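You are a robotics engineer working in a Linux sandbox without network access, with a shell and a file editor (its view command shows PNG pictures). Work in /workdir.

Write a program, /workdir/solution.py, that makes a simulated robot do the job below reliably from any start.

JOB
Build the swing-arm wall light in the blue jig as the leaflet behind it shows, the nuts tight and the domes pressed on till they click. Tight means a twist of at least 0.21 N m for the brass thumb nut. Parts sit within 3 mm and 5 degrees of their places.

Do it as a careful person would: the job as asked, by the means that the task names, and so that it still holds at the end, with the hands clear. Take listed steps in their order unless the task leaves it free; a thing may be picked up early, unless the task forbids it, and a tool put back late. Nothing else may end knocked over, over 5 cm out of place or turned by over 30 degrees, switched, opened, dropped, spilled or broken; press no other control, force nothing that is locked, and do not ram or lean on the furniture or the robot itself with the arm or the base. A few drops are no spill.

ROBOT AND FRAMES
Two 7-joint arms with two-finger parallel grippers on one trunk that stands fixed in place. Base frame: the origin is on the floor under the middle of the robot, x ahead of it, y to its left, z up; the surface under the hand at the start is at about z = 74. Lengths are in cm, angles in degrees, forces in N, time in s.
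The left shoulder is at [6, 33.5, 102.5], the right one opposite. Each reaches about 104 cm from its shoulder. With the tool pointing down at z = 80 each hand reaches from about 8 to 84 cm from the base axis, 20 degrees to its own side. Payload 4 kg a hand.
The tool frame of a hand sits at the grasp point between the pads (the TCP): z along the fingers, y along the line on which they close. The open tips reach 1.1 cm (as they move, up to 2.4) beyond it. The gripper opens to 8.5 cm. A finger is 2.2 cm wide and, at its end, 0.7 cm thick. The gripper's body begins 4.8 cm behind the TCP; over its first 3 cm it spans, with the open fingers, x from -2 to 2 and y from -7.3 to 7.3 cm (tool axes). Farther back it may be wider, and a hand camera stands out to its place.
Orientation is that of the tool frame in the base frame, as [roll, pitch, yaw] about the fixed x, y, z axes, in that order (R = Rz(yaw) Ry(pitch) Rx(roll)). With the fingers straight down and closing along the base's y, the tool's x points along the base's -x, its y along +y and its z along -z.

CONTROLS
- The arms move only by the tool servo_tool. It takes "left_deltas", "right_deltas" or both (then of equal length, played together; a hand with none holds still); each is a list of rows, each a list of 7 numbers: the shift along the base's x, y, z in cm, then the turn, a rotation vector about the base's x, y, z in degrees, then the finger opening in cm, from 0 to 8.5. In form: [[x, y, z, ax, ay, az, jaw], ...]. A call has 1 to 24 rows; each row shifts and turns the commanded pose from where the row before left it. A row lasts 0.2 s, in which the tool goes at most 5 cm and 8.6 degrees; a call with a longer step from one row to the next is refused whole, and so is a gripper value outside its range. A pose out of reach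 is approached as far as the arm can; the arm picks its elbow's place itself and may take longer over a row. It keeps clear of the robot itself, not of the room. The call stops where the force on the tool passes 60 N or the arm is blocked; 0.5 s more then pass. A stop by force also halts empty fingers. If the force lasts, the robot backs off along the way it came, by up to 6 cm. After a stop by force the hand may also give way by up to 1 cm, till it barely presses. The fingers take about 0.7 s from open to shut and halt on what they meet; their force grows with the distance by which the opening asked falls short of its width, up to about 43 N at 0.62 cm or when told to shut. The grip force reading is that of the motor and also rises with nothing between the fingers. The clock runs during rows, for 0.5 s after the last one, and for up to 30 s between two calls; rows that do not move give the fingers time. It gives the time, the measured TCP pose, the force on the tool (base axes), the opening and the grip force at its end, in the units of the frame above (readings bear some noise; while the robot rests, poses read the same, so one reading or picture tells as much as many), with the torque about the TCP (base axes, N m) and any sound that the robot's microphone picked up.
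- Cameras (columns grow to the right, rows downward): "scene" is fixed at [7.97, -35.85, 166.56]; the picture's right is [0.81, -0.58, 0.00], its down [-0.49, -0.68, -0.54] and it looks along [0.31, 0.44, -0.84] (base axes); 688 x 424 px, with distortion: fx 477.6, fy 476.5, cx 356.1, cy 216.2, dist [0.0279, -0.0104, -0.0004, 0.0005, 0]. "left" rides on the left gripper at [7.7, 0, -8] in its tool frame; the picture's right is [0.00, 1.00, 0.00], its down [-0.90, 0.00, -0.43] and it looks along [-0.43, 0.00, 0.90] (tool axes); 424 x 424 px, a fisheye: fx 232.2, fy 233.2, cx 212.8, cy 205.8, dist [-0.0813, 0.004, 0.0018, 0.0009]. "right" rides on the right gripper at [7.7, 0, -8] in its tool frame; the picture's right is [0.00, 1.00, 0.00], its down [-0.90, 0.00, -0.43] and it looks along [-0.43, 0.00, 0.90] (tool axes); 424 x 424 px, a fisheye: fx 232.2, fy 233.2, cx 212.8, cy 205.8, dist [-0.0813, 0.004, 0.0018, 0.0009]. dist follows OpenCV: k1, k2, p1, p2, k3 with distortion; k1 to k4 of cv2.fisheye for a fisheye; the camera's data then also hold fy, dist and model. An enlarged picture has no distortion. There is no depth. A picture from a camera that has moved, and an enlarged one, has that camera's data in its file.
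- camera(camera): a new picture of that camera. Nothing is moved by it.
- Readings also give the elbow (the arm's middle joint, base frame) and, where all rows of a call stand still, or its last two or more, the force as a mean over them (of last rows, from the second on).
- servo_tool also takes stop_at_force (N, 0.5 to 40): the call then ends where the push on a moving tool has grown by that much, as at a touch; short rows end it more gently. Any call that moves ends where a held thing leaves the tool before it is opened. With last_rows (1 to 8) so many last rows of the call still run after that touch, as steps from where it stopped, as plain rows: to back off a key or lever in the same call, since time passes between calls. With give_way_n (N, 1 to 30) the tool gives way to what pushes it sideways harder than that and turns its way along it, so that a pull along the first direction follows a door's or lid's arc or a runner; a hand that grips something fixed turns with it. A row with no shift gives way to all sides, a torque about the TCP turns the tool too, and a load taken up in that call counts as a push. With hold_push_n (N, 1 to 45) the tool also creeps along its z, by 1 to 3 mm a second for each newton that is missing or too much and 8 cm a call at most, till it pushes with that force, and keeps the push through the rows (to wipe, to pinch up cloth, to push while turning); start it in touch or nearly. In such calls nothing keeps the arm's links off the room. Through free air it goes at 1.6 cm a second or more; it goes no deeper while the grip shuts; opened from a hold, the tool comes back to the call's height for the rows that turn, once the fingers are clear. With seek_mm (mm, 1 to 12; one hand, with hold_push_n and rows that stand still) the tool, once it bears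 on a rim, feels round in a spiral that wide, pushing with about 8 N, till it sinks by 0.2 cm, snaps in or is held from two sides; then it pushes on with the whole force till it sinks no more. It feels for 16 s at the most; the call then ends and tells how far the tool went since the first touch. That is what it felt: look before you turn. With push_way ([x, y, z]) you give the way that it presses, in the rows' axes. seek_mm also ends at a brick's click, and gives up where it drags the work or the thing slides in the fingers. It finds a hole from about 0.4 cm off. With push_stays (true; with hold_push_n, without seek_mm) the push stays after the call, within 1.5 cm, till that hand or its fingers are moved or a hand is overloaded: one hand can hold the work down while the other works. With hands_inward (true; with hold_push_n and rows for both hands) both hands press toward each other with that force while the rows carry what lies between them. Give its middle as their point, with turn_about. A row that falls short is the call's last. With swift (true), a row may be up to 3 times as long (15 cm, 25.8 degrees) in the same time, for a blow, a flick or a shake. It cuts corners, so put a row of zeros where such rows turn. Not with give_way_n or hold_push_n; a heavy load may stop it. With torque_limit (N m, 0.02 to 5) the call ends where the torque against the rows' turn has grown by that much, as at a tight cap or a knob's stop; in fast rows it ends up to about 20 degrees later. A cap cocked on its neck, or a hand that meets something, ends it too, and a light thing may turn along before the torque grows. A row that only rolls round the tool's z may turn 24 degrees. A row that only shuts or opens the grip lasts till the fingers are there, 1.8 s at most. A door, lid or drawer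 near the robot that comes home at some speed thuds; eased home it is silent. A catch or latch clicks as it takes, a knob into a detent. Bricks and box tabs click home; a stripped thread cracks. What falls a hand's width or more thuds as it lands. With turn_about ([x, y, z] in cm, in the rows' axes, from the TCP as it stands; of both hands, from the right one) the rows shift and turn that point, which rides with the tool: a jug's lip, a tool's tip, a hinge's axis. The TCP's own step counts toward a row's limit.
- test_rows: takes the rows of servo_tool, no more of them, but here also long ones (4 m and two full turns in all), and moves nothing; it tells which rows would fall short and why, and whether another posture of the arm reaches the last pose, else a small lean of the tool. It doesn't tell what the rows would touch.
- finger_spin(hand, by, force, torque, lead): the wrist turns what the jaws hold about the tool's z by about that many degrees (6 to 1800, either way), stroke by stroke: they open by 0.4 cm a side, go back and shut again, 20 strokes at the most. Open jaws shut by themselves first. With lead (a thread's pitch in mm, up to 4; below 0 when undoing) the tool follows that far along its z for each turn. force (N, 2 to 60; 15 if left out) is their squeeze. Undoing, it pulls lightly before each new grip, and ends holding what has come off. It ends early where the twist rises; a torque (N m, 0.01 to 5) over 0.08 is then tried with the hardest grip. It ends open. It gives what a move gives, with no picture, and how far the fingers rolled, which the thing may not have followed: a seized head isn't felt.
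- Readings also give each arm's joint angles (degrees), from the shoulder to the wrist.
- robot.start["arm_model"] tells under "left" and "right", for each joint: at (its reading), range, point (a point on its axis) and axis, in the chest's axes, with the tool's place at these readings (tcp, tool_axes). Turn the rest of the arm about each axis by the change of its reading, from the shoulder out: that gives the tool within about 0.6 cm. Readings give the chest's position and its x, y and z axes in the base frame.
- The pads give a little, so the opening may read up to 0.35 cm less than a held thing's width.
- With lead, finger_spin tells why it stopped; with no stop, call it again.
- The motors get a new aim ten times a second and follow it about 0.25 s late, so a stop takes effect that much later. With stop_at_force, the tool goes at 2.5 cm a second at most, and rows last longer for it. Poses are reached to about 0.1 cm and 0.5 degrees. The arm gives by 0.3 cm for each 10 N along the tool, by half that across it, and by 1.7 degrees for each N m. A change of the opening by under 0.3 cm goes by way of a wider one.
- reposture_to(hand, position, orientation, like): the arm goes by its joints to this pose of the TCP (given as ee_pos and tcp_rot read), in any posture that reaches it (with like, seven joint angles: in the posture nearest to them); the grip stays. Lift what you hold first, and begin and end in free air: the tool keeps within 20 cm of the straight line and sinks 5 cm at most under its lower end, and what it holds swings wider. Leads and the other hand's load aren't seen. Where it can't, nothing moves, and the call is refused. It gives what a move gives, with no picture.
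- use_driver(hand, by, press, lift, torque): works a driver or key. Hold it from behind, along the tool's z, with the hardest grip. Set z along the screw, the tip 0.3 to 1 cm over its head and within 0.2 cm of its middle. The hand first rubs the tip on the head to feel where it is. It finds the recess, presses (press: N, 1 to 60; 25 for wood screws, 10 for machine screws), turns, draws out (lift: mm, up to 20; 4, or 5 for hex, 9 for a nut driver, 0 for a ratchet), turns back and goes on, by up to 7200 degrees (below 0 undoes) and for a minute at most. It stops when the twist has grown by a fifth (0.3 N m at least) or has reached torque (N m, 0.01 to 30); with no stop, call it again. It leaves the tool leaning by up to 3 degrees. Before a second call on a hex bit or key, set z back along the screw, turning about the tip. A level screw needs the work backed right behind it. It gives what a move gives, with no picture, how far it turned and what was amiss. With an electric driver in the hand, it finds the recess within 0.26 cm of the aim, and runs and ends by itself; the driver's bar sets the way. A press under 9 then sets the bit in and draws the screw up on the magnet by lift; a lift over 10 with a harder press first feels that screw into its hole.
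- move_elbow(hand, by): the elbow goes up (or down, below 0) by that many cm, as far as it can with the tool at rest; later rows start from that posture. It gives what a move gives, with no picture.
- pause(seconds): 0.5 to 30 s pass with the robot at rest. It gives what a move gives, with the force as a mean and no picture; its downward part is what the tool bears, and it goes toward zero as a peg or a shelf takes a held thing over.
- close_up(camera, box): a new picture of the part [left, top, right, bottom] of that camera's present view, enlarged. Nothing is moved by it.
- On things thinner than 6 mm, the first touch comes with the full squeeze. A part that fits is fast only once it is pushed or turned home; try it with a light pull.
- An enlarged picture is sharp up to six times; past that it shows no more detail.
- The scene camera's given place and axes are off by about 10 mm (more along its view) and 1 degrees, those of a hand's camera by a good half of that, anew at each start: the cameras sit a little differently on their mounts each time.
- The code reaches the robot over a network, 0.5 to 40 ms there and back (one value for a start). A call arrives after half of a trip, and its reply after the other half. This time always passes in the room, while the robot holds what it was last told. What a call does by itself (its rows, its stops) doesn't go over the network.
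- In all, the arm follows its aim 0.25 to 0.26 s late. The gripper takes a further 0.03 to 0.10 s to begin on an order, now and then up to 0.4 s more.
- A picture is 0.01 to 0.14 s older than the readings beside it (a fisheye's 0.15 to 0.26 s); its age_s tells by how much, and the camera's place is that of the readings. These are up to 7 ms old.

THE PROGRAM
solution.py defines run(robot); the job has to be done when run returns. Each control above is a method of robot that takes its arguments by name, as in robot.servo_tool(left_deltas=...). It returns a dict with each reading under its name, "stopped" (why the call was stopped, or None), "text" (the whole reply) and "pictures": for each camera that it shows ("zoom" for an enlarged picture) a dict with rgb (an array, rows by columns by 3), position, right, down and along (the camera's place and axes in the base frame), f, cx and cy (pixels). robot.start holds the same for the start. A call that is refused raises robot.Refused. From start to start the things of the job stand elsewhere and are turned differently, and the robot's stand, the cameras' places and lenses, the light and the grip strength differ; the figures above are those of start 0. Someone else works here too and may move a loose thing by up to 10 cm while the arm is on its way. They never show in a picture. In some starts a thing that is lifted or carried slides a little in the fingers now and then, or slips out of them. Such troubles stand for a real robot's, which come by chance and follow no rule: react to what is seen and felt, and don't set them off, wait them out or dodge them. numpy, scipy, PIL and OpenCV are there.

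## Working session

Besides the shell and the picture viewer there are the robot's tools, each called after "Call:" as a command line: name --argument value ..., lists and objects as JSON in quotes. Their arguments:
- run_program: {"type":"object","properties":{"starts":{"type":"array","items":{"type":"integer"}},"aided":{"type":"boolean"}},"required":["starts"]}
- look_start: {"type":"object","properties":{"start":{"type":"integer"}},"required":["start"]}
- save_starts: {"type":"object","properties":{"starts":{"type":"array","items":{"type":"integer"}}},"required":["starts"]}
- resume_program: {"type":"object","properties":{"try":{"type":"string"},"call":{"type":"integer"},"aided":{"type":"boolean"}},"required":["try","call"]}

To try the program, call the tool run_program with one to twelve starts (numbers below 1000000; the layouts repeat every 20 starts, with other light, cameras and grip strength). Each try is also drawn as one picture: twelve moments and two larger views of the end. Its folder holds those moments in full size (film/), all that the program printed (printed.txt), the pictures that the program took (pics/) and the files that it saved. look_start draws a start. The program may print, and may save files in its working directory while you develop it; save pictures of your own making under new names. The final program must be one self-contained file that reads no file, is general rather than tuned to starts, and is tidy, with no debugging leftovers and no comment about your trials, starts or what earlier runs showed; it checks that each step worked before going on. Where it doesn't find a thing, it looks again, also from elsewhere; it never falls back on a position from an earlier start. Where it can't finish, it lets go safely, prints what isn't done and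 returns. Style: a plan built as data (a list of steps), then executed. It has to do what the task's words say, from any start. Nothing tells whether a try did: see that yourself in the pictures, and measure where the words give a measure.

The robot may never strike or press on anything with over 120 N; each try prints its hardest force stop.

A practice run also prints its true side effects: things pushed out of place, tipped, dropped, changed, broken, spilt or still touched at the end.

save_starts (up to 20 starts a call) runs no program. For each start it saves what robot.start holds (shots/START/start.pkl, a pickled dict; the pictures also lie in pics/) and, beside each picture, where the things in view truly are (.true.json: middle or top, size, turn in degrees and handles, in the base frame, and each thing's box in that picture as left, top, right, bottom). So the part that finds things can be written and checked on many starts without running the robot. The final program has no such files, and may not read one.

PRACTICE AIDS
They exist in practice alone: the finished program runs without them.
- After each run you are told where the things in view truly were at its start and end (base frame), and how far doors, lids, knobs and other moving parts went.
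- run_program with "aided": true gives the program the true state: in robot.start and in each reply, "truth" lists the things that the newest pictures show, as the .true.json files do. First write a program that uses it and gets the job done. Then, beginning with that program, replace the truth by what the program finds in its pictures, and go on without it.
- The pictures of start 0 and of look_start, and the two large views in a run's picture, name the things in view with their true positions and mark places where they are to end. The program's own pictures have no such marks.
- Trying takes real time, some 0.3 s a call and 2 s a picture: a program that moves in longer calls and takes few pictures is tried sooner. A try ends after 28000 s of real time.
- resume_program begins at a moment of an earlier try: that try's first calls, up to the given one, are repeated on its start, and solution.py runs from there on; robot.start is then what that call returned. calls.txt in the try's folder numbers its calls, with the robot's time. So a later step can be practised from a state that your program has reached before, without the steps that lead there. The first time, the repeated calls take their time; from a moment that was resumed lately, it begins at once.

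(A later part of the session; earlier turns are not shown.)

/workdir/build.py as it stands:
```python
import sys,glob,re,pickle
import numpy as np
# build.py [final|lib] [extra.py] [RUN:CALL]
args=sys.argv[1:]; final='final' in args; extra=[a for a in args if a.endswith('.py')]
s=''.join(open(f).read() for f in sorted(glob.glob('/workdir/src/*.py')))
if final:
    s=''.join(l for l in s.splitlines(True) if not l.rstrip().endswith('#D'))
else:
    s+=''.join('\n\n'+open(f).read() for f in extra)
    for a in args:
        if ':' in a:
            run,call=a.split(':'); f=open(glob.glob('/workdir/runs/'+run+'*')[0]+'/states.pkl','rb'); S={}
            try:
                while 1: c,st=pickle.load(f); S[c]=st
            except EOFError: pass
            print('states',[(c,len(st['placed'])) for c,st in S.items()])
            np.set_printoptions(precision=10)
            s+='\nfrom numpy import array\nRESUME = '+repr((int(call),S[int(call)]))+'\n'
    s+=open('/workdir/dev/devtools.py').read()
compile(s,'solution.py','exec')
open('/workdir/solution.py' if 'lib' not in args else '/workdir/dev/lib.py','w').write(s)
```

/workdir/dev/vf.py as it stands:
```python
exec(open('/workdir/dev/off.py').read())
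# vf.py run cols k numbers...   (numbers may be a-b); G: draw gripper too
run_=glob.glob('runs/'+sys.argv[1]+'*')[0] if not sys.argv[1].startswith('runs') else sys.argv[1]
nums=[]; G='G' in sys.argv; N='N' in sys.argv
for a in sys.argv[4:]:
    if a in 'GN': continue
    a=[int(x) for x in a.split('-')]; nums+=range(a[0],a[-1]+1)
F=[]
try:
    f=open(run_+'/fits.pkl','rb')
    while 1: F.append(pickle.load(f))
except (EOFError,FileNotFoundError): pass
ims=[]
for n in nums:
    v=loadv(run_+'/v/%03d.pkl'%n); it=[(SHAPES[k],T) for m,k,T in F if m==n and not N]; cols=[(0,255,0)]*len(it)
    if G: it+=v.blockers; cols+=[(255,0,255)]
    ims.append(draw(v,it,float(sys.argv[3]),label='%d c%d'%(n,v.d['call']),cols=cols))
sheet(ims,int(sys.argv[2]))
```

Call:
run_program --starts '[20,21,4,5,8,9,11,13,14,15,18,19]' --aided true

```text
start 20: the program ran to its end; ended at 1091 s after 700 calls; force stops 0; side effects: none; picture: runs/019_start20/film.png
truly, at the start (base frame, cm): short twin-rod arm middle [50.3, 36.0, 76.1], turned -180.0 degrees; short twin-rod arm middle [50.3, -17.0, 76.1], turned -180.0 degrees; black wall bracket middle [57.6, 49.4, 76.5], turned 150.0 degrees; black lamp head middle [47.5, -28.5, 77.0], turned 143.0 degrees; flat-sided brass pivot middle [43.4, 42.3, 78.3], turned -7.0 degrees; red friction washer middle [37.0, 28.0, 76.6], turned -90.0 degrees; flat-sided brass pivot middle [43.7, 20.7, 78.3], turned -90.0 degrees; red friction washer middle [37.0, 20.7, 76.6], turned -90.0 degrees; flat-sided brass pivot middle [43.7, 13.4, 78.3], turned -90.0 degrees; red friction washer middle [37.0, 13.4, 76.6], turned -90.0 degrees; brass thumb nut middle [34.9, 7.1, 75.8], turned 77.0 degrees; brass dome middle [43.5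, 5.6, 76.3], turned -90.0 degrees; brass thumb nut middle [36.7, -1.7, 75.8], turned -90.0 degrees; brass dome middle [43.5, -1.7, 76.3], turned -90.0 degrees; brass thumb nut middle [36.7, -9.0, 75.8], turned -90.0 degrees; brass dome middle [43.5, -9.0, 76.3], turned -90.0 degrees
truly, at the end (base frame, cm): short twin-rod arm middle [55.5, 17.9, 79.4], turned 115.0 degrees; short twin-rod arm middle [55.5, 1.2, 81.6], turned -115.0 degrees; black wall bracket middle [54.6, 26.7, 81.6], turned -92.0 degrees; black lamp head middle [56.2, -7.6, 79.4], turned -90.0 degrees; flat-sided brass pivot middle [59.4, 9.6, 81.0], turned -91.0 degrees; red friction washer middle [51.5, 26.8, 80.5], turned -91.0 degrees; flat-sided brass pivot middle [51.4, 26.8, 81.0], turned -92.0 degrees; red friction washer middle [59.4, 9.6, 80.5], turned -92.0 degrees; flat-sided brass pivot middle [51.4, -7.6, 81.0], turned -93.0 degrees; red friction washer middle [51.4, -7.6, 80.5], turned -102.0 degrees; brass thumb nut middle [51.4, 26.8, 83.1], turned 56.0 degrees; brass dome middle [51.4, 26.8, 83.8], turned -90.0 degrees; brass thumb nut middle [59.4, 9.6, 83.1], turned -108.0 degrees; brass dome middle [59.4, 9.6, 83.8], turned -95.0 degrees; brass thumb nut middle [51.4, -7.6, 83.1], turned -109.0 degrees; brass dome middle [51.4, -7.6, 83.8], turned -90.0 degrees
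real time 2039 s, cpu 85 s, 108 views

start 21: the program ran to its end; ended at 1229 s after 769 calls; force stops 0; side effects: none; picture: runs/019_start21/film.png
truly, at the start (base frame, cm): short twin-rod arm middle [40.3, 31.0, 76.1], turned -180.0 degrees; short twin-rod arm middle [40.3, -22.0, 76.1], turned -180.0 degrees; black wall bracket middle [46.9, 42.9, 76.7], turned -152.0 degrees; black lamp head middle [43.7, -34.0, 76.6], turned 135.0 degrees; flat-sided brass pivot middle [33.7, 23.0, 78.3], turned -90.0 degrees; red friction washer middle [27.0, 23.0, 76.6], turned -90.0 degrees; flat-sided brass pivot middle [33.7, 15.7, 78.3], turned -90.0 degrees; red friction washer middle [27.0, 15.7, 76.6], turned -90.0 degrees; flat-sided brass pivot middle [33.7, 8.4, 78.3], turned -90.0 degrees; red friction washer middle [27.0, 8.4, 76.6], turned -90.0 degrees; brass thumb nut middle [25.7, 2.5, 75.8], turned 14.0 degrees; brass dome middle [32.7, 1.6, 76.3], turned -169.0 degrees; brass thumb nut middle [26.7, -6.7, 75.8], turned -90.0 degrees; brass dome middle [33.5, -6.7, 76.3], turned -90.0 degrees; brass thumb nut middle [26.7, -14.0, 75.8], turned -90.0 degrees; brass dome middle [33.5, -14.0, 76.3], turned -90.0 degrees
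truly, at the end (base frame, cm): short twin-rod arm middle [45.5, 13.0, 79.4], turned 115.0 degrees; short twin-rod arm middle [45.5, -3.7, 81.6], turned -115.0 degrees; black wall bracket middle [44.6, 21.8, 81.6], turned -92.0 degrees; black lamp head middle [46.2, -12.6, 79.4], turned -90.0 degrees; flat-sided brass pivot middle [41.4, 21.8, 81.0], turned -93.0 degrees; red friction washer middle [49.4, 4.7, 80.5], turned -93.0 degrees; flat-sided brass pivot middle [49.4, 4.6, 81.0], turned -93.0 degrees; red friction washer middle [41.4, 21.9, 80.5], turned -86.0 degrees; flat-sided brass pivot middle [41.4, -12.6, 81.0], turned -93.0 degrees; red friction washer middle [41.4, -12.5, 80.5], turned -91.0 degrees; brass thumb nut middle [41.4, 21.8, 83.1], turned 1.0 degrees; brass dome middle [41.4, 21.8, 83.8], turned -163.0 degrees; brass thumb nut middle [41.4, -12.6, 83.1], turned -107.0 degrees; brass dome middle [49.4, 4.6, 83.8], turned -91.0 degrees; brass thumb nut middle [49.4, 4.6, 83.1], turned -109.0 degrees; brass dome middle [41.4, -12.6, 83.8], turned -91.0 degrees
put on the pivot (left): the pivot is not seen in its place
put on the pivot (middle): the pivot is not seen in its place
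real time 2319 s, cpu 97 s, 115 views

start 4: the program ran to its end; ended at 5230 s after 2113 calls; force stops 0; side effects: none; picture: runs/019_start4/film.png
truly, at the start (base frame, cm): short twin-rod arm middle [40.3, 26.0, 76.1], turned 180.0 degrees; short twin-rod arm middle [36.5, -27.3, 76.1], turned 178.0 degrees; black wall bracket middle [39.2, 37.9, 76.6], turned -169.0 degrees; black lamp head middle [43.3, -39.8, 76.7], turned -34.0 degrees; flat-sided brass pivot middle [21.7, 25.6, 77.8], turned -32.0 degrees; red friction washer middle [27.0, 18.0, 76.6], turned -90.0 degrees; flat-sided brass pivot middle [28.8, 35.5, 78.3], turned 155.0 degrees; red friction washer middle [27.0, 10.7, 76.6], turned -90.0 degrees; flat-sided brass pivot middle [33.7, 3.4, 78.3], turned -90.0 degrees; red friction washer middle [27.0, 3.4, 76.6], turned -90.0 degrees; brass thumb nut middle [26.7, -4.4, 75.8], turned -90.0 degrees; brass dome middle [33.5, -4.4, 76.3], turned -90.0 degrees; brass thumb nut middle [26.7, -10.1, 75.8], turned -67.0 degrees; brass dome middle [33.5, -11.7, 76.3], turned -90.0 degrees; brass thumb nut middle [27.6, -20.8, 75.8], turned -137.0 degrees; brass dome middle [33.5, -19.0, 76.3], turned -90.0 degrees
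truly, at the end (base frame, cm): short twin-rod arm middle [45.9, 7.8, 79.5], turned 115.0 degrees; short twin-rod arm middle [45.7, -8.7, 81.8], turned -116.0 degrees; black wall bracket middle [45.1, 16.6, 81.7], turned -91.0 degrees; black lamp head middle [46.2, -17.8, 79.7], turned -94.0 degrees; flat-sided brass pivot middle [49.8, -0.6, 81.1], turned -92.0 degrees; red friction washer middle [49.7, -0.5, 80.6], turned -88.0 degrees; flat-sided brass pivot middle [41.8, 16.7, 81.2], turned 87.0 degrees; red friction washer middle [41.9, 16.7, 80.6], turned -92.0 degrees; flat-sided brass pivot middle [41.4, -17.5, 81.5], turned -36.0 degrees; red friction washer middle [41.3, -17.5, 80.9], turned -100.0 degrees; brass thumb nut middle [49.8, -0.5, 83.2], turned -103.0 degrees; brass dome middle [33.6, -4.4, 76.3], turned -90.0 degrees; brass thumb nut middle [41.4, -17.5, 83.6], turned -49.0 degrees; brass dome middle [33.6, -11.7, 76.3], turned -90.0 degrees; brass thumb nut middle [41.9, 16.7, 83.3], turned -160.0 degrees; brass dome middle [41.5, -17.5, 84.3], turned -99.0 degrees
tighten the nut (right): the nut does not come tight
put on the nut (right): the nut does not go down into its place
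put on the nut (right): the nut does not go down into its place
put on the nut (right): the nut does not go down into its place
tighten the nut (right): the nut is not seen down on the eye
put on the nut (right): the nut does not go down into its place
tighten the nut (right): the nut does not come tight
tighten the nut (right): the nut does not come tight
tighten the nut (right): the nut is not seen down on the eye
tighten the nut (left): the nut does not come tight
tighten the nut (left): the nut does not come tight
put on the dome (right): the dome is not seen in its place
press the dome (right): the dome is not on the nut
press the dome (right): the dome is not on the nut
press the dome (right): the dome is not on the nut
press the dome (right): the dome is not on the nut
press the dome (right): the dome does not click on
press the dome (right): the dome does not click on
press the dome (right): the dome does not click on
not done: press the dome (right)
not done: put on the dome (left)
not done: press the dome (left)
not done: put on the dome (middle)
not done: press the dome (middle)
real time 11241 s, cpu 652 s, 347 views

start 5: the program ran to its end; ended at 1008 s after 652 calls; force stops 0; side effects: none; picture: runs/019_start5/film.png
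truly, at the start (base frame, cm): short twin-rod arm middle [50.3, 36.0, 76.1], turned 180.0 degrees; short twin-rod arm middle [50.3, -17.0, 76.1], turned 180.0 degrees; black wall bracket middle [48.3, 47.2, 77.5], turned -92.0 degrees; black lamp head middle [56.7, -29.9, 77.0], turned -156.0 degrees; flat-sided brass pivot middle [31.4, 35.0, 77.8], turned -31.0 degrees; red friction washer middle [37.0, 28.0, 76.6], turned -90.0 degrees; flat-sided brass pivot middle [43.7, 20.7, 78.3], turned -90.0 degrees; red friction washer middle [37.0, 20.7, 76.6], turned -90.0 degrees; flat-sided brass pivot middle [43.7, 13.4, 78.3], turned -90.0 degrees; red friction washer middle [37.0, 13.4, 76.6], turned -90.0 degrees; brass thumb nut middle [36.7, 5.6, 75.8], turned -90.0 degrees; brass dome middle [43.5, 5.6, 76.3], turned -90.0 degrees; brass thumb nut middle [36.7, -1.7, 75.8], turned -90.0 degrees; brass dome middle [43.5, -1.7, 76.3], turned -90.0 degrees; brass thumb nut middle [36.7, -9.0, 75.8], turned -90.0 degrees; brass dome middle [43.5, -9.0, 76.3], turned -90.0 degrees
truly, at the end (base frame, cm): short twin-rod arm middle [55.6, 17.8, 79.4], turned 115.0 degrees; short twin-rod arm middle [55.6, 1.2, 81.6], turned -115.0 degrees; black wall bracket middle [54.7, 26.6, 81.6], turned -91.0 degrees; black lamp head middle [56.3, -7.7, 79.4], turned -90.0 degrees; flat-sided brass pivot middle [59.5, 9.5, 81.0], turned -93.0 degrees; red friction washer middle [51.5, 26.7, 80.5], turned -91.0 degrees; flat-sided brass pivot middle [51.5, 26.7, 81.0], turned -93.0 degrees; red friction washer middle [59.4, 9.5, 80.5], turned -88.0 degrees; flat-sided brass pivot middle [51.5, -7.7, 81.0], turned -92.0 degrees; red friction washer middle [51.4, -7.7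, 80.5], turned -90.0 degrees; brass thumb nut middle [51.5, 26.7, 83.1], turned -110.0 degrees; brass dome middle [51.5, 26.7, 83.8], turned -87.0 degrees; brass thumb nut middle [59.5, 9.5, 83.1], turned -107.0 degrees; brass dome middle [59.5, 9.5, 83.8], turned -88.0 degrees; brass thumb nut middle [51.5, -7.7, 83.1], turned -107.0 degrees; brass dome middle [51.5, -7.7, 83.8], turned -95.0 degrees
put on the arm (right and middle): the arm is not where it was
real time 1985 s, cpu 56 s, 102 views

start 8: the program ran to its end; ended at 1113 s after 712 calls; force stops 0; side effects: none; picture: runs/019_start8/film.png
truly, at the start (base frame, cm): short twin-rod arm middle [50.3, 31.0, 76.1], turned -180.0 degrees; short twin-rod arm middle [50.3, -22.0, 76.1], turned -180.0 degrees; black wall bracket middle [57.4, 44.8, 76.5], turned 142.0 degrees; black lamp head middle [58.3, -38.3, 76.4], turned 44.0 degrees; flat-sided brass pivot middle [33.7, 29.8, 78.3], turned -28.0 degrees; red friction washer middle [37.0, 23.0, 76.6], turned -90.0 degrees; flat-sided brass pivot middle [43.7, 15.7, 78.3], turned -90.0 degrees; red friction washer middle [37.0, 15.7, 76.6], turned -90.0 degrees; flat-sided brass pivot middle [43.7, 8.4, 78.3], turned -90.0 degrees; red friction washer middle [37.0, 8.4, 76.6], turned -90.0 degrees; brass thumb nut middle [36.7, 0.6, 75.8], turned -90.0 degrees; brass dome middle [43.5, 0.6, 76.3], turned -90.0 degrees; brass thumb nut middle [37.0, -4.9, 75.8], turned 8.0 degrees; brass dome middle [43.5, -6.7, 76.3], turned -90.0 degrees; brass thumb nut middle [36.7, -14.0, 75.8], turned -90.0 degrees; brass dome middle [43.5, -14.0, 76.3], turned -90.0 degrees
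truly, at the end (base frame, cm): short twin-rod arm middle [55.6, 12.9, 79.4], turned 115.0 degrees; short twin-rod arm middle [55.6, -3.7, 81.6], turned -115.0 degrees; black wall bracket middle [54.7, 21.8, 81.6], turned -92.0 degrees; black lamp head middle [56.3, -12.6, 79.4], turned -90.0 degrees; flat-sided brass pivot middle [59.5, 4.6, 81.0], turned -93.0 degrees; red friction washer middle [51.5, 21.8, 80.5], turned -92.0 degrees; flat-sided brass pivot middle [51.5, 21.8, 81.0], turned -92.0 degrees; red friction washer middle [59.4, 4.6, 80.5], turned -90.0 degrees; flat-sided brass pivot middle [51.5, -12.6, 81.0], turned -93.0 degrees; red friction washer middle [51.5, -12.6, 80.5], turned -92.0 degrees; brass thumb nut middle [51.5, 21.8, 83.1], turned -107.0 degrees; brass dome middle [51.5, 21.8, 83.8], turned -97.0 degrees; brass thumb nut middle [59.5, 4.6, 83.1], turned -5.0 degrees; brass dome middle [51.5, -12.6, 83.8], turned -84.0 degrees; brass thumb nut middle [51.5, -12.6, 83.1], turned -106.0 degrees; brass dome middle [59.5, 4.6, 83.8], turned -93.0 degrees
put on the lamp (right): the lamp has slipped out of the fingers
put on the nut (middle): the nut has slipped out of the fingers
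real time 2024 s, cpu 82 s, 113 views

start 9: the program ran to its end; ended at 958 s after 612 calls; force stops 0; side effects: none; picture: runs/019_start9/film.png
truly, at the start (base frame, cm): short twin-rod arm middle [40.3, 21.0, 76.1], turned -180.0 degrees; short twin-rod arm middle [40.3, -32.0, 76.1], turned -180.0 degrees; black wall bracket middle [39.1, 36.7, 76.5], turned 5.0 degrees; black lamp head middle [43.6, -48.7, 76.4], turned 47.0 degrees; flat-sided brass pivot middle [33.7, 13.0, 78.3], turned -90.0 degrees; red friction washer middle [27.0, 13.0, 76.6], turned -90.0 degrees; flat-sided brass pivot middle [33.7, 5.7, 78.3], turned -90.0 degrees; red friction washer middle [27.0, 5.7, 76.6], turned -90.0 degrees; flat-sided brass pivot middle [33.7, -1.6, 78.3], turned -90.0 degrees; red friction washer middle [27.0, -1.6, 76.6], turned -90.0 degrees; brass thumb nut middle [26.7, -9.4, 75.8], turned -90.0 degrees; brass dome middle [33.5, -9.4, 76.3], turned -90.0 degrees; brass thumb nut middle [26.7, -16.7, 75.8], turned -90.0 degrees; brass dome middle [33.5, -16.7, 76.3], turned -90.0 degrees; brass thumb nut middle [26.7, -24.0, 75.8], turned -90.0 degrees; brass dome middle [33.5, -24.0, 76.3], turned -90.0 degrees
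truly, at the end (base frame, cm): short twin-rod arm middle [45.6, 2.9, 79.4], turned 115.0 degrees; short twin-rod arm middle [45.6, -13.8, 81.6], turned -115.0 degrees; black wall bracket middle [44.7, 11.8, 81.6], turned -91.0 degrees; black lamp head middle [46.3, -22.6, 79.4], turned -90.0 degrees; flat-sided brass pivot middle [41.5, 11.8, 81.0], turned -92.0 degrees; red friction washer middle [49.5, -5.4, 80.5], turned -88.0 degrees; flat-sided brass pivot middle [49.5, -5.4, 81.0], turned -93.0 degrees; red friction washer middle [41.5, 11.8, 80.5], turned -89.0 degrees; flat-sided brass pivot middle [41.5, -22.6, 81.0], turned -93.0 degrees; red friction washer middle [41.5, -22.5, 80.5], turned -88.0 degrees; brass thumb nut middle [41.5, -22.6, 83.1], turned -108.0 degrees; brass dome middle [41.5, 11.8, 83.8], turned -91.0 degrees; brass thumb nut middle [41.5, 11.8, 83.1], turned -105.0 degrees; brass dome middle [41.5, -22.6, 83.8], turned -82.0 degrees; brass thumb nut middle [49.5, -5.4, 83.1], turned -110.0 degrees; brass dome middle [49.5, -5.4, 83.8], turned -91.0 degrees
real time 1854 s, cpu 49 s, 86 views

start 11: the program ran to its end; ended at 2055 s after 1278 calls; force stops 0; side effects: none; picture: runs/019_start11/film.png
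truly, at the start (base frame, cm): short twin-rod arm middle [45.3, 21.0, 76.1], turned -180.0 degrees; short twin-rod arm middle [45.3, -32.0, 76.1], turned -180.0 degrees; black wall bracket middle [43.6, 33.7, 76.6], turned -140.0 degrees; black lamp head middle [51.4, -45.0, 77.3], turned -136.0 degrees; flat-sided brass pivot middle [26.2, 20.3, 77.6], turned -94.0 degrees; red friction washer middle [32.0, 13.0, 76.6], turned -90.0 degrees; flat-sided brass pivot middle [38.7, 5.7, 78.3], turned -90.0 degrees; red friction washer middle [32.0, 5.7, 76.6], turned -90.0 degrees; flat-sided brass pivot middle [33.7, 28.3, 78.3], turned -74.0 degrees; red friction washer middle [32.0, -1.6, 76.6], turned -90.0 degrees; brass thumb nut middle [31.7, -9.4, 75.8], turned -90.0 degrees; brass dome middle [38.5, -9.4, 76.3], turned -90.0 degrees; brass thumb nut middle [31.7, -16.7, 75.8], turned -90.0 degrees; brass dome middle [38.5, -16.7, 76.3], turned -90.0 degrees; brass thumb nut middle [31.7, -24.0, 75.8], turned -90.0 degrees; brass dome middle [38.5, -24.0, 76.3], turned -90.0 degrees
truly, at the end (base frame, cm): short twin-rod arm middle [50.7, 2.8, 79.7], turned 115.0 degrees; short twin-rod arm middle [50.7, -13.9, 81.9], turned -115.0 degrees; black wall bracket middle [49.7, 11.8, 81.7], turned -92.0 degrees; black lamp head middle [51.3, -22.6, 79.4], turned -90.0 degrees; flat-sided brass pivot middle [54.5, -5.5, 81.3], turned 112.0 degrees; red friction washer middle [46.6, 11.8, 80.5], turned -91.0 degrees; flat-sided brass pivot middle [46.5, -22.7, 81.1], turned -92.0 degrees; red friction washer middle [54.6, -5.5, 81.0], turned 146.0 degrees; flat-sided brass pivot middle [46.5, 11.8, 81.1], turned -92.0 degrees; red friction washer middle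 [46.5, -22.7, 80.6], turned -89.0 degrees; brass thumb nut middle [46.4, 11.8, 83.2], turned -106.0 degrees; brass dome middle [38.5, -9.4, 76.3], turned -90.0 degrees; brass thumb nut middle [46.5, -22.8, 83.2], turned -112.0 degrees; brass dome middle [38.5, -16.7, 76.3], turned -90.0 degrees; brass thumb nut middle [54.3, -5.5, 84.3], turned -90.0 degrees; brass dome middle [38.5, -24.0, 76.3], turned -90.0 degrees
put on the washer (middle): the fingers did not close on the washer
put on the washer (middle): the fingers did not close on the washer
put on the washer (middle): the fingers did not close on the washer
put on the washer (middle): the fingers did not close on the washer
tighten the nut (right): the nut is not seen down on the eye
put on the nut (middle): the nut is not seen in its place
put on the nut (middle): the nut is not where it was
put on the nut (middle): no nut is seen that can be gripped and brought to its place
put on the nut (middle): the nut is not where it was
put on the nut (middle): no nut is seen that can be gripped and brought to its place
put on the nut (middle): no nut is seen that can be gripped and brought to its place
put on the nut (middle): the nut is not seen in its place
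not done: put on the nut (middle)
not done: tighten the nut (middle)
not done: put on the dome (right)
not done: press the dome (right)
not done: put on the dome (left)
not done: press the dome (left)
not done: put on the dome (middle)
not done: press the dome (middle)
real time 3548 s, cpu 814 s, 288 views

start 13: the program ran to its end; ended at 911 s after 590 calls; force stops 0; side effects: none; picture: runs/019_start13/film.png
truly, at the start (base frame, cm): short twin-rod arm middle [50.3, 26.0, 76.1], turned -180.0 degrees; short twin-rod arm middle [50.3, -27.0, 76.1], turned -180.0 degrees; black wall bracket middle [55.1, 41.4, 76.5], turned -115.0 degrees; black lamp head middle [57.1, -40.8, 77.2], turned -139.0 degrees; flat-sided brass pivot middle [43.7, 18.0, 78.3], turned -90.0 degrees; red friction washer middle [37.0, 18.0, 76.6], turned -90.0 degrees; flat-sided brass pivot middle [43.7, 10.7, 78.3], turned -90.0 degrees; red friction washer middle [37.0, 10.7, 76.6], turned -90.0 degrees; flat-sided brass pivot middle [43.7, 3.4, 78.3], turned -90.0 degrees; red friction washer middle [37.0, 3.4, 76.6], turned -90.0 degrees; brass thumb nut middle [36.7, -4.4, 75.8], turned -90.0 degrees; brass dome middle [43.5, -4.4, 76.3], turned -90.0 degrees; brass thumb nut middle [36.7, -11.7, 75.8], turned -90.0 degrees; brass dome middle [43.5, -11.7, 76.3], turned -90.0 degrees; brass thumb nut middle [38.1, -17.8, 75.8], turned 99.0 degrees; brass dome middle [43.5, -19.0, 76.3], turned -90.0 degrees
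truly, at the end (base frame, cm): short twin-rod arm middle [55.6, 7.9, 79.4], turned 115.0 degrees; short twin-rod arm middle [55.5, -8.8, 81.6], turned -115.0 degrees; black wall bracket middle [54.6, 16.7, 81.6], turned -91.0 degrees; black lamp head middle [56.2, -17.6, 79.4], turned -89.0 degrees; flat-sided brass pivot middle [51.5, 16.7, 81.0], turned -92.0 degrees; red friction washer middle [51.5, 16.7, 80.5], turned -88.0 degrees; flat-sided brass pivot middle [59.5, -0.5, 81.0], turned -93.0 degrees; red friction washer middle [59.5, -0.5, 80.5], turned -88.0 degrees; flat-sided brass pivot middle [51.5, -17.7, 81.0], turned -93.0 degrees; red friction washer middle [51.4, -17.7, 80.5], turned -89.0 degrees; brass thumb nut middle [51.5, 16.7, 83.1], turned -103.0 degrees; brass dome middle [51.5, 16.7, 83.8], turned -97.0 degrees; brass thumb nut middle [59.5, -0.5, 83.1], turned -101.0 degrees; brass dome middle [59.5, -0.5, 83.8], turned -92.0 degrees; brass thumb nut middle [51.5, -17.7, 83.1], turned 81.0 degrees; brass dome middle [51.5, -17.7, 83.8], turned -91.0 degrees
real time 1792 s, cpu 49 s, 87 views

start 14: the program ran to its end; ended at 1299 s after 844 calls; force stops 0; side effects: none; picture: runs/019_start14/film.png
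truly, at the start (base frame, cm): short twin-rod arm middle [50.3, 26.0, 76.1], turned -180.0 degrees; short twin-rod arm middle [50.3, -27.0, 76.1], turned -180.0 degrees; black wall bracket middle [45.9, 39.7, 76.6], turned 119.0 degrees; black lamp head middle [57.9, -40.9, 76.5], turned -34.0 degrees; flat-sided brass pivot middle [43.7, 18.0, 78.3], turned -90.0 degrees; red friction washer middle [37.0, 18.0, 76.6], turned -90.0 degrees; flat-sided brass pivot middle [43.7, 10.7, 78.3], turned -90.0 degrees; red friction washer middle [37.0, 10.7, 76.6], turned -90.0 degrees; flat-sided brass pivot middle [43.7, 3.4, 78.3], turned -90.0 degrees; red friction washer middle [37.0, 3.4, 76.6], turned -90.0 degrees; brass thumb nut middle [35.4, -6.0, 75.8], turned 5.0 degrees; brass dome middle [43.5, -4.4, 76.3], turned -90.0 degrees; brass thumb nut middle [36.7, -11.7, 75.8], turned -90.0 degrees; brass dome middle [43.5, -11.7, 76.3], turned -90.0 degrees; brass thumb nut middle [34.9, -17.3, 75.8], turned -98.0 degrees; brass dome middle [43.5, -19.0, 76.3], turned -90.0 degrees
truly, at the end (base frame, cm): short twin-rod arm middle [55.6, 7.9, 79.4], turned 115.0 degrees; short twin-rod arm middle [55.6, -8.8, 81.6], turned -115.0 degrees; black wall bracket middle [54.6, 16.7, 81.6], turned -91.0 degrees; black lamp head middle [56.3, -17.6, 79.4], turned -90.0 degrees; flat-sided brass pivot middle [51.5, 16.7, 81.0], turned -92.0 degrees; red friction washer middle [51.5, 16.7, 80.5], turned -90.0 degrees; flat-sided brass pivot middle [59.5, -0.5, 81.0], turned -93.0 degrees; red friction washer middle [59.5, -0.4, 80.5], turned -88.0 degrees; flat-sided brass pivot middle [51.5, -17.7, 81.0], turned -93.0 degrees; red friction washer middle [51.5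, -17.7, 80.5], turned -91.0 degrees; brass thumb nut middle [51.5, 16.7, 83.1], turned -12.0 degrees; brass dome middle [51.5, 16.7, 83.8], turned -101.0 degrees; brass thumb nut middle [51.5, -17.7, 83.1], turned -107.0 degrees; brass dome middle [59.5, -0.5, 83.8], turned -92.0 degrees; brass thumb nut middle [59.5, -0.5, 83.1], turned -115.0 degrees; brass dome middle [51.5, -17.7, 83.8], turned -89.0 degrees
put on the pivot (middle): the pivot has slipped out of the fingers
put on the lamp (right): the lamp has slipped out of the fingers
put on the dome (left): the dome has slipped out of the fingers
real time 2311 s, cpu 118 s, 139 views

start 15: the program ran to its end; ended at 1022 s after 647 calls; force stops 0; side effects: none; picture: runs/019_start15/film.png
truly, at the start (base frame, cm): short twin-rod arm middle [50.3, 21.0, 76.1], turned -180.0 degrees; short twin-rod arm middle [50.3, -32.0, 76.1], turned -180.0 degrees; black wall bracket middle [39.0, 31.7, 77.1], turned -107.0 degrees; black lamp head middle [53.1, -47.4, 76.5], turned -124.0 degrees; flat-sided brass pivot middle [43.7, 13.0, 78.3], turned -90.0 degrees; red friction washer middle [37.0, 13.0, 76.6], turned -90.0 degrees; flat-sided brass pivot middle [53.8, 31.4, 78.3], turned -81.0 degrees; red friction washer middle [37.0, 5.7, 76.6], turned -90.0 degrees; flat-sided brass pivot middle [43.7, -1.6, 78.3], turned -90.0 degrees; red friction washer middle [37.0, -1.6, 76.6], turned -90.0 degrees; brass thumb nut middle [35.4, -9.1, 75.8], turned -104.0 degrees; brass dome middle [43.5, -9.4, 76.3], turned -90.0 degrees; brass thumb nut middle [36.7, -16.7, 75.8], turned -90.0 degrees; brass dome middle [43.5, -16.7, 76.3], turned -90.0 degrees; brass thumb nut middle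 [36.7, -24.0, 75.8], turned -90.0 degrees; brass dome middle [43.5, -24.0, 76.3], turned -90.0 degrees
truly, at the end (base frame, cm): short twin-rod arm middle [55.5, 2.9, 79.4], turned 115.0 degrees; short twin-rod arm middle [55.5, -13.8, 81.6], turned -115.0 degrees; black wall bracket middle [54.6, 11.7, 81.6], turned -91.0 degrees; black lamp head middle [56.2, -22.6, 79.4], turned -89.0 degrees; flat-sided brass pivot middle [51.4, 11.8, 81.0], turned -93.0 degrees; red friction washer middle [51.4, 11.8, 80.5], turned -89.0 degrees; flat-sided brass pivot middle [59.4, -5.5, 81.0], turned -93.0 degrees; red friction washer middle [59.4, -5.4, 80.5], turned -91.0 degrees; flat-sided brass pivot middle [51.4, -22.7, 81.0], turned -92.0 degrees; red friction washer middle [51.4, -22.7, 80.5], turned -133.0 degrees; brass thumb nut middle [51.4, 11.8, 83.1], turned -118.0 degrees; brass dome middle [51.4, 11.8, 83.8], turned -95.0 degrees; brass thumb nut middle [59.4, -5.5, 83.1], turned -106.0 degrees; brass dome middle [59.4, -5.5, 83.8], turned -95.0 degrees; brass thumb nut middle [51.4, -22.7, 83.1], turned -107.0 degrees; brass dome middle [51.4, -22.7, 83.8], turned -96.0 degrees
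put on the pivot (right): the pivot is not where it was
real time 1942 s, cpu 75 s, 98 views

start 18: the program ran to its end; ended at 1042 s after 633 calls; force stops 0; side effects: none; picture: runs/019_start18/film.png
truly, at the start (base frame, cm): short twin-rod arm middle [55.3, 31.0, 76.1], turned 180.0 degrees; short twin-rod arm middle [55.3, -22.0, 76.1], turned 180.0 degrees; black wall bracket middle [52.3, 49.2, 76.5], turned 176.0 degrees; black lamp head middle [47.3, -34.8, 76.6], turned -123.0 degrees; flat-sided brass pivot middle [59.7, 47.6, 77.1], turned -21.0 degrees; red friction washer middle [42.0, 23.0, 76.6], turned -90.0 degrees; flat-sided brass pivot middle [36.4, 31.2, 77.6], turned -92.0 degrees; red friction washer middle [42.0, 15.7, 76.6], turned -90.0 degrees; flat-sided brass pivot middle [48.8, 10.9, 78.3], turned -48.0 degrees; red friction washer middle [42.0, 8.4, 76.6], turned -90.0 degrees; brass thumb nut middle [41.7, 0.6, 75.8], turned -90.0 degrees; brass dome middle [48.5, 0.6, 76.3], turned -90.0 degrees; brass thumb nut middle [41.1, -5.6, 75.8], turned -66.0 degrees; brass dome middle [48.5, -6.7, 76.3], turned -90.0 degrees; brass thumb nut middle [42.6, -15.9, 75.8], turned 104.0 degrees; brass dome middle [48.5, -14.0, 76.3], turned -90.0 degrees
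truly, at the end (base frame, cm): short twin-rod arm middle [60.6, 12.8, 79.4], turned 115.0 degrees; short twin-rod arm middle [60.5, -3.8, 81.6], turned -115.0 degrees; black wall bracket middle [59.7, 21.7, 81.6], turned -91.0 degrees; black lamp head middle [61.2, -12.6, 79.4], turned -90.0 degrees; flat-sided brass pivot middle [56.5, 21.7, 81.0], turned -92.0 degrees; red friction washer middle [56.5, 21.7, 80.5], turned -91.0 degrees; flat-sided brass pivot middle [64.5, 4.5, 81.0], turned -93.0 degrees; red friction washer middle [64.4, 4.5, 80.5], turned -87.0 degrees; flat-sided brass pivot middle [56.4, -12.6, 81.0], turned -93.0 degrees; red friction washer middle [56.4, -12.6, 80.5], turned -152.0 degrees; brass thumb nut middle [56.5, 21.7, 83.1], turned -102.0 degrees; brass dome middle [56.5, 21.7, 83.8], turned -87.0 degrees; brass thumb nut middle [64.5, 4.5, 83.1], turned -80.0 degrees; brass dome middle [64.5, 4.5, 83.8], turned -89.0 degrees; brass thumb nut middle [56.4, -12.6, 83.1], turned 91.0 degrees; brass dome middle [56.4, -12.6, 83.8], turned -93.0 degrees
real time 2046 s, cpu 49 s, 85 views

start 19: the program ran to its end; ended at 5038 s after 1884 calls; force stops 0; side effects: none; picture: runs/019_start19/film.png
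truly, at the start (base frame, cm): short twin-rod arm middle [45.3, 31.0, 76.1], turned -180.0 degrees; short twin-rod arm middle [45.3, -22.0, 76.1], turned -180.0 degrees; black wall bracket middle [49.0, 43.5, 76.5], turned 158.0 degrees; black lamp head middle [47.3, -33.2, 77.4], turned 175.0 degrees; flat-sided brass pivot middle [26.4, 31.4, 77.6], turned 90.0 degrees; red friction washer middle [32.0, 23.0, 76.6], turned -90.0 degrees; flat-sided brass pivot middle [38.7, 15.7, 78.3], turned -90.0 degrees; red friction washer middle [32.0, 15.7, 76.6], turned -90.0 degrees; flat-sided brass pivot middle [38.7, 8.4, 78.3], turned -90.0 degrees; red friction washer middle [32.0, 8.4, 76.6], turned -90.0 degrees; brass thumb nut middle [31.7, 0.6, 75.8], turned -90.0 degrees; brass dome middle [38.5, 0.6, 76.3], turned -90.0 degrees; brass thumb nut middle [31.7, -6.7, 75.8], turned -90.0 degrees; brass dome middle [38.5, -6.7, 76.3], turned -90.0 degrees; brass thumb nut middle [31.7, -14.0, 75.8], turned -90.0 degrees; brass dome middle [38.5, -14.0, 76.3], turned -90.0 degrees
truly, at the end (base frame, cm): short twin-rod arm middle [50.4, 13.1, 79.4], turned 115.0 degrees; short twin-rod arm middle [50.4, -3.6, 81.6], turned -115.0 degrees; black wall bracket middle [49.5, 21.9, 81.6], turned -91.0 degrees; black lamp head middle [51.1, -12.5, 79.4], turned -90.0 degrees; flat-sided brass pivot middle [54.3, 4.7, 81.0], turned 90.0 degrees; red friction washer middle [54.3, 4.7, 80.5], turned -92.0 degrees; flat-sided brass pivot middle [46.4, 21.9, 81.0], turned -93.0 degrees; red friction washer middle [46.3, 21.9, 80.5], turned -90.0 degrees; flat-sided brass pivot middle [46.3, -12.6, 81.0], turned -93.0 degrees; red friction washer middle [46.3, -12.5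, 80.5], turned -90.0 degrees; brass thumb nut middle [46.4, 21.9, 83.1], turned -114.0 degrees; brass dome middle [38.4, 0.7, 76.3], turned -90.0 degrees; brass thumb nut middle [46.3, -12.6, 83.1], turned -105.0 degrees; brass dome middle [32.6, -7.5, 76.3], turned -59.0 degrees; brass thumb nut middle [54.3, 4.7, 83.1], turned -18.0 degrees; brass dome middle [34.4, -17.5, 76.3], turned -82.0 degrees
put on the pivot (middle): the pivot has slipped out of the fingers
put on the arm (left and middle): the arm has slipped out of the fingers
tighten the nut (left): the nut does not come tight
put on the nut (middle): the nut has slipped out of the fingers
put on the nut (middle): the nut is not where it was
put on the nut (middle): the nut is not where it was
put on the nut (middle): the nut is not where it was
put on the nut (middle): the nut has slipped out of the fingers
tighten the nut (middle): the nut does not come tight
tighten the nut (middle): the nut does not come tight
tighten the nut (middle): the nut does not come tight
tighten the nut (middle): the nut does not come tight
tighten the nut (middle): the nut does not come tight
tighten the nut (middle): the nut does not come tight
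tighten the nut (middle): the nut does not come tight
not done: tighten the nut (middle)
not done: put on the dome (right)
not done: press the dome (right)
not done: put on the dome (left)
not done: press the dome (left)
not done: put on the dome (middle)
not done: press the dome (middle)
real time 9997 s, cpu 421 s, 273 views
```

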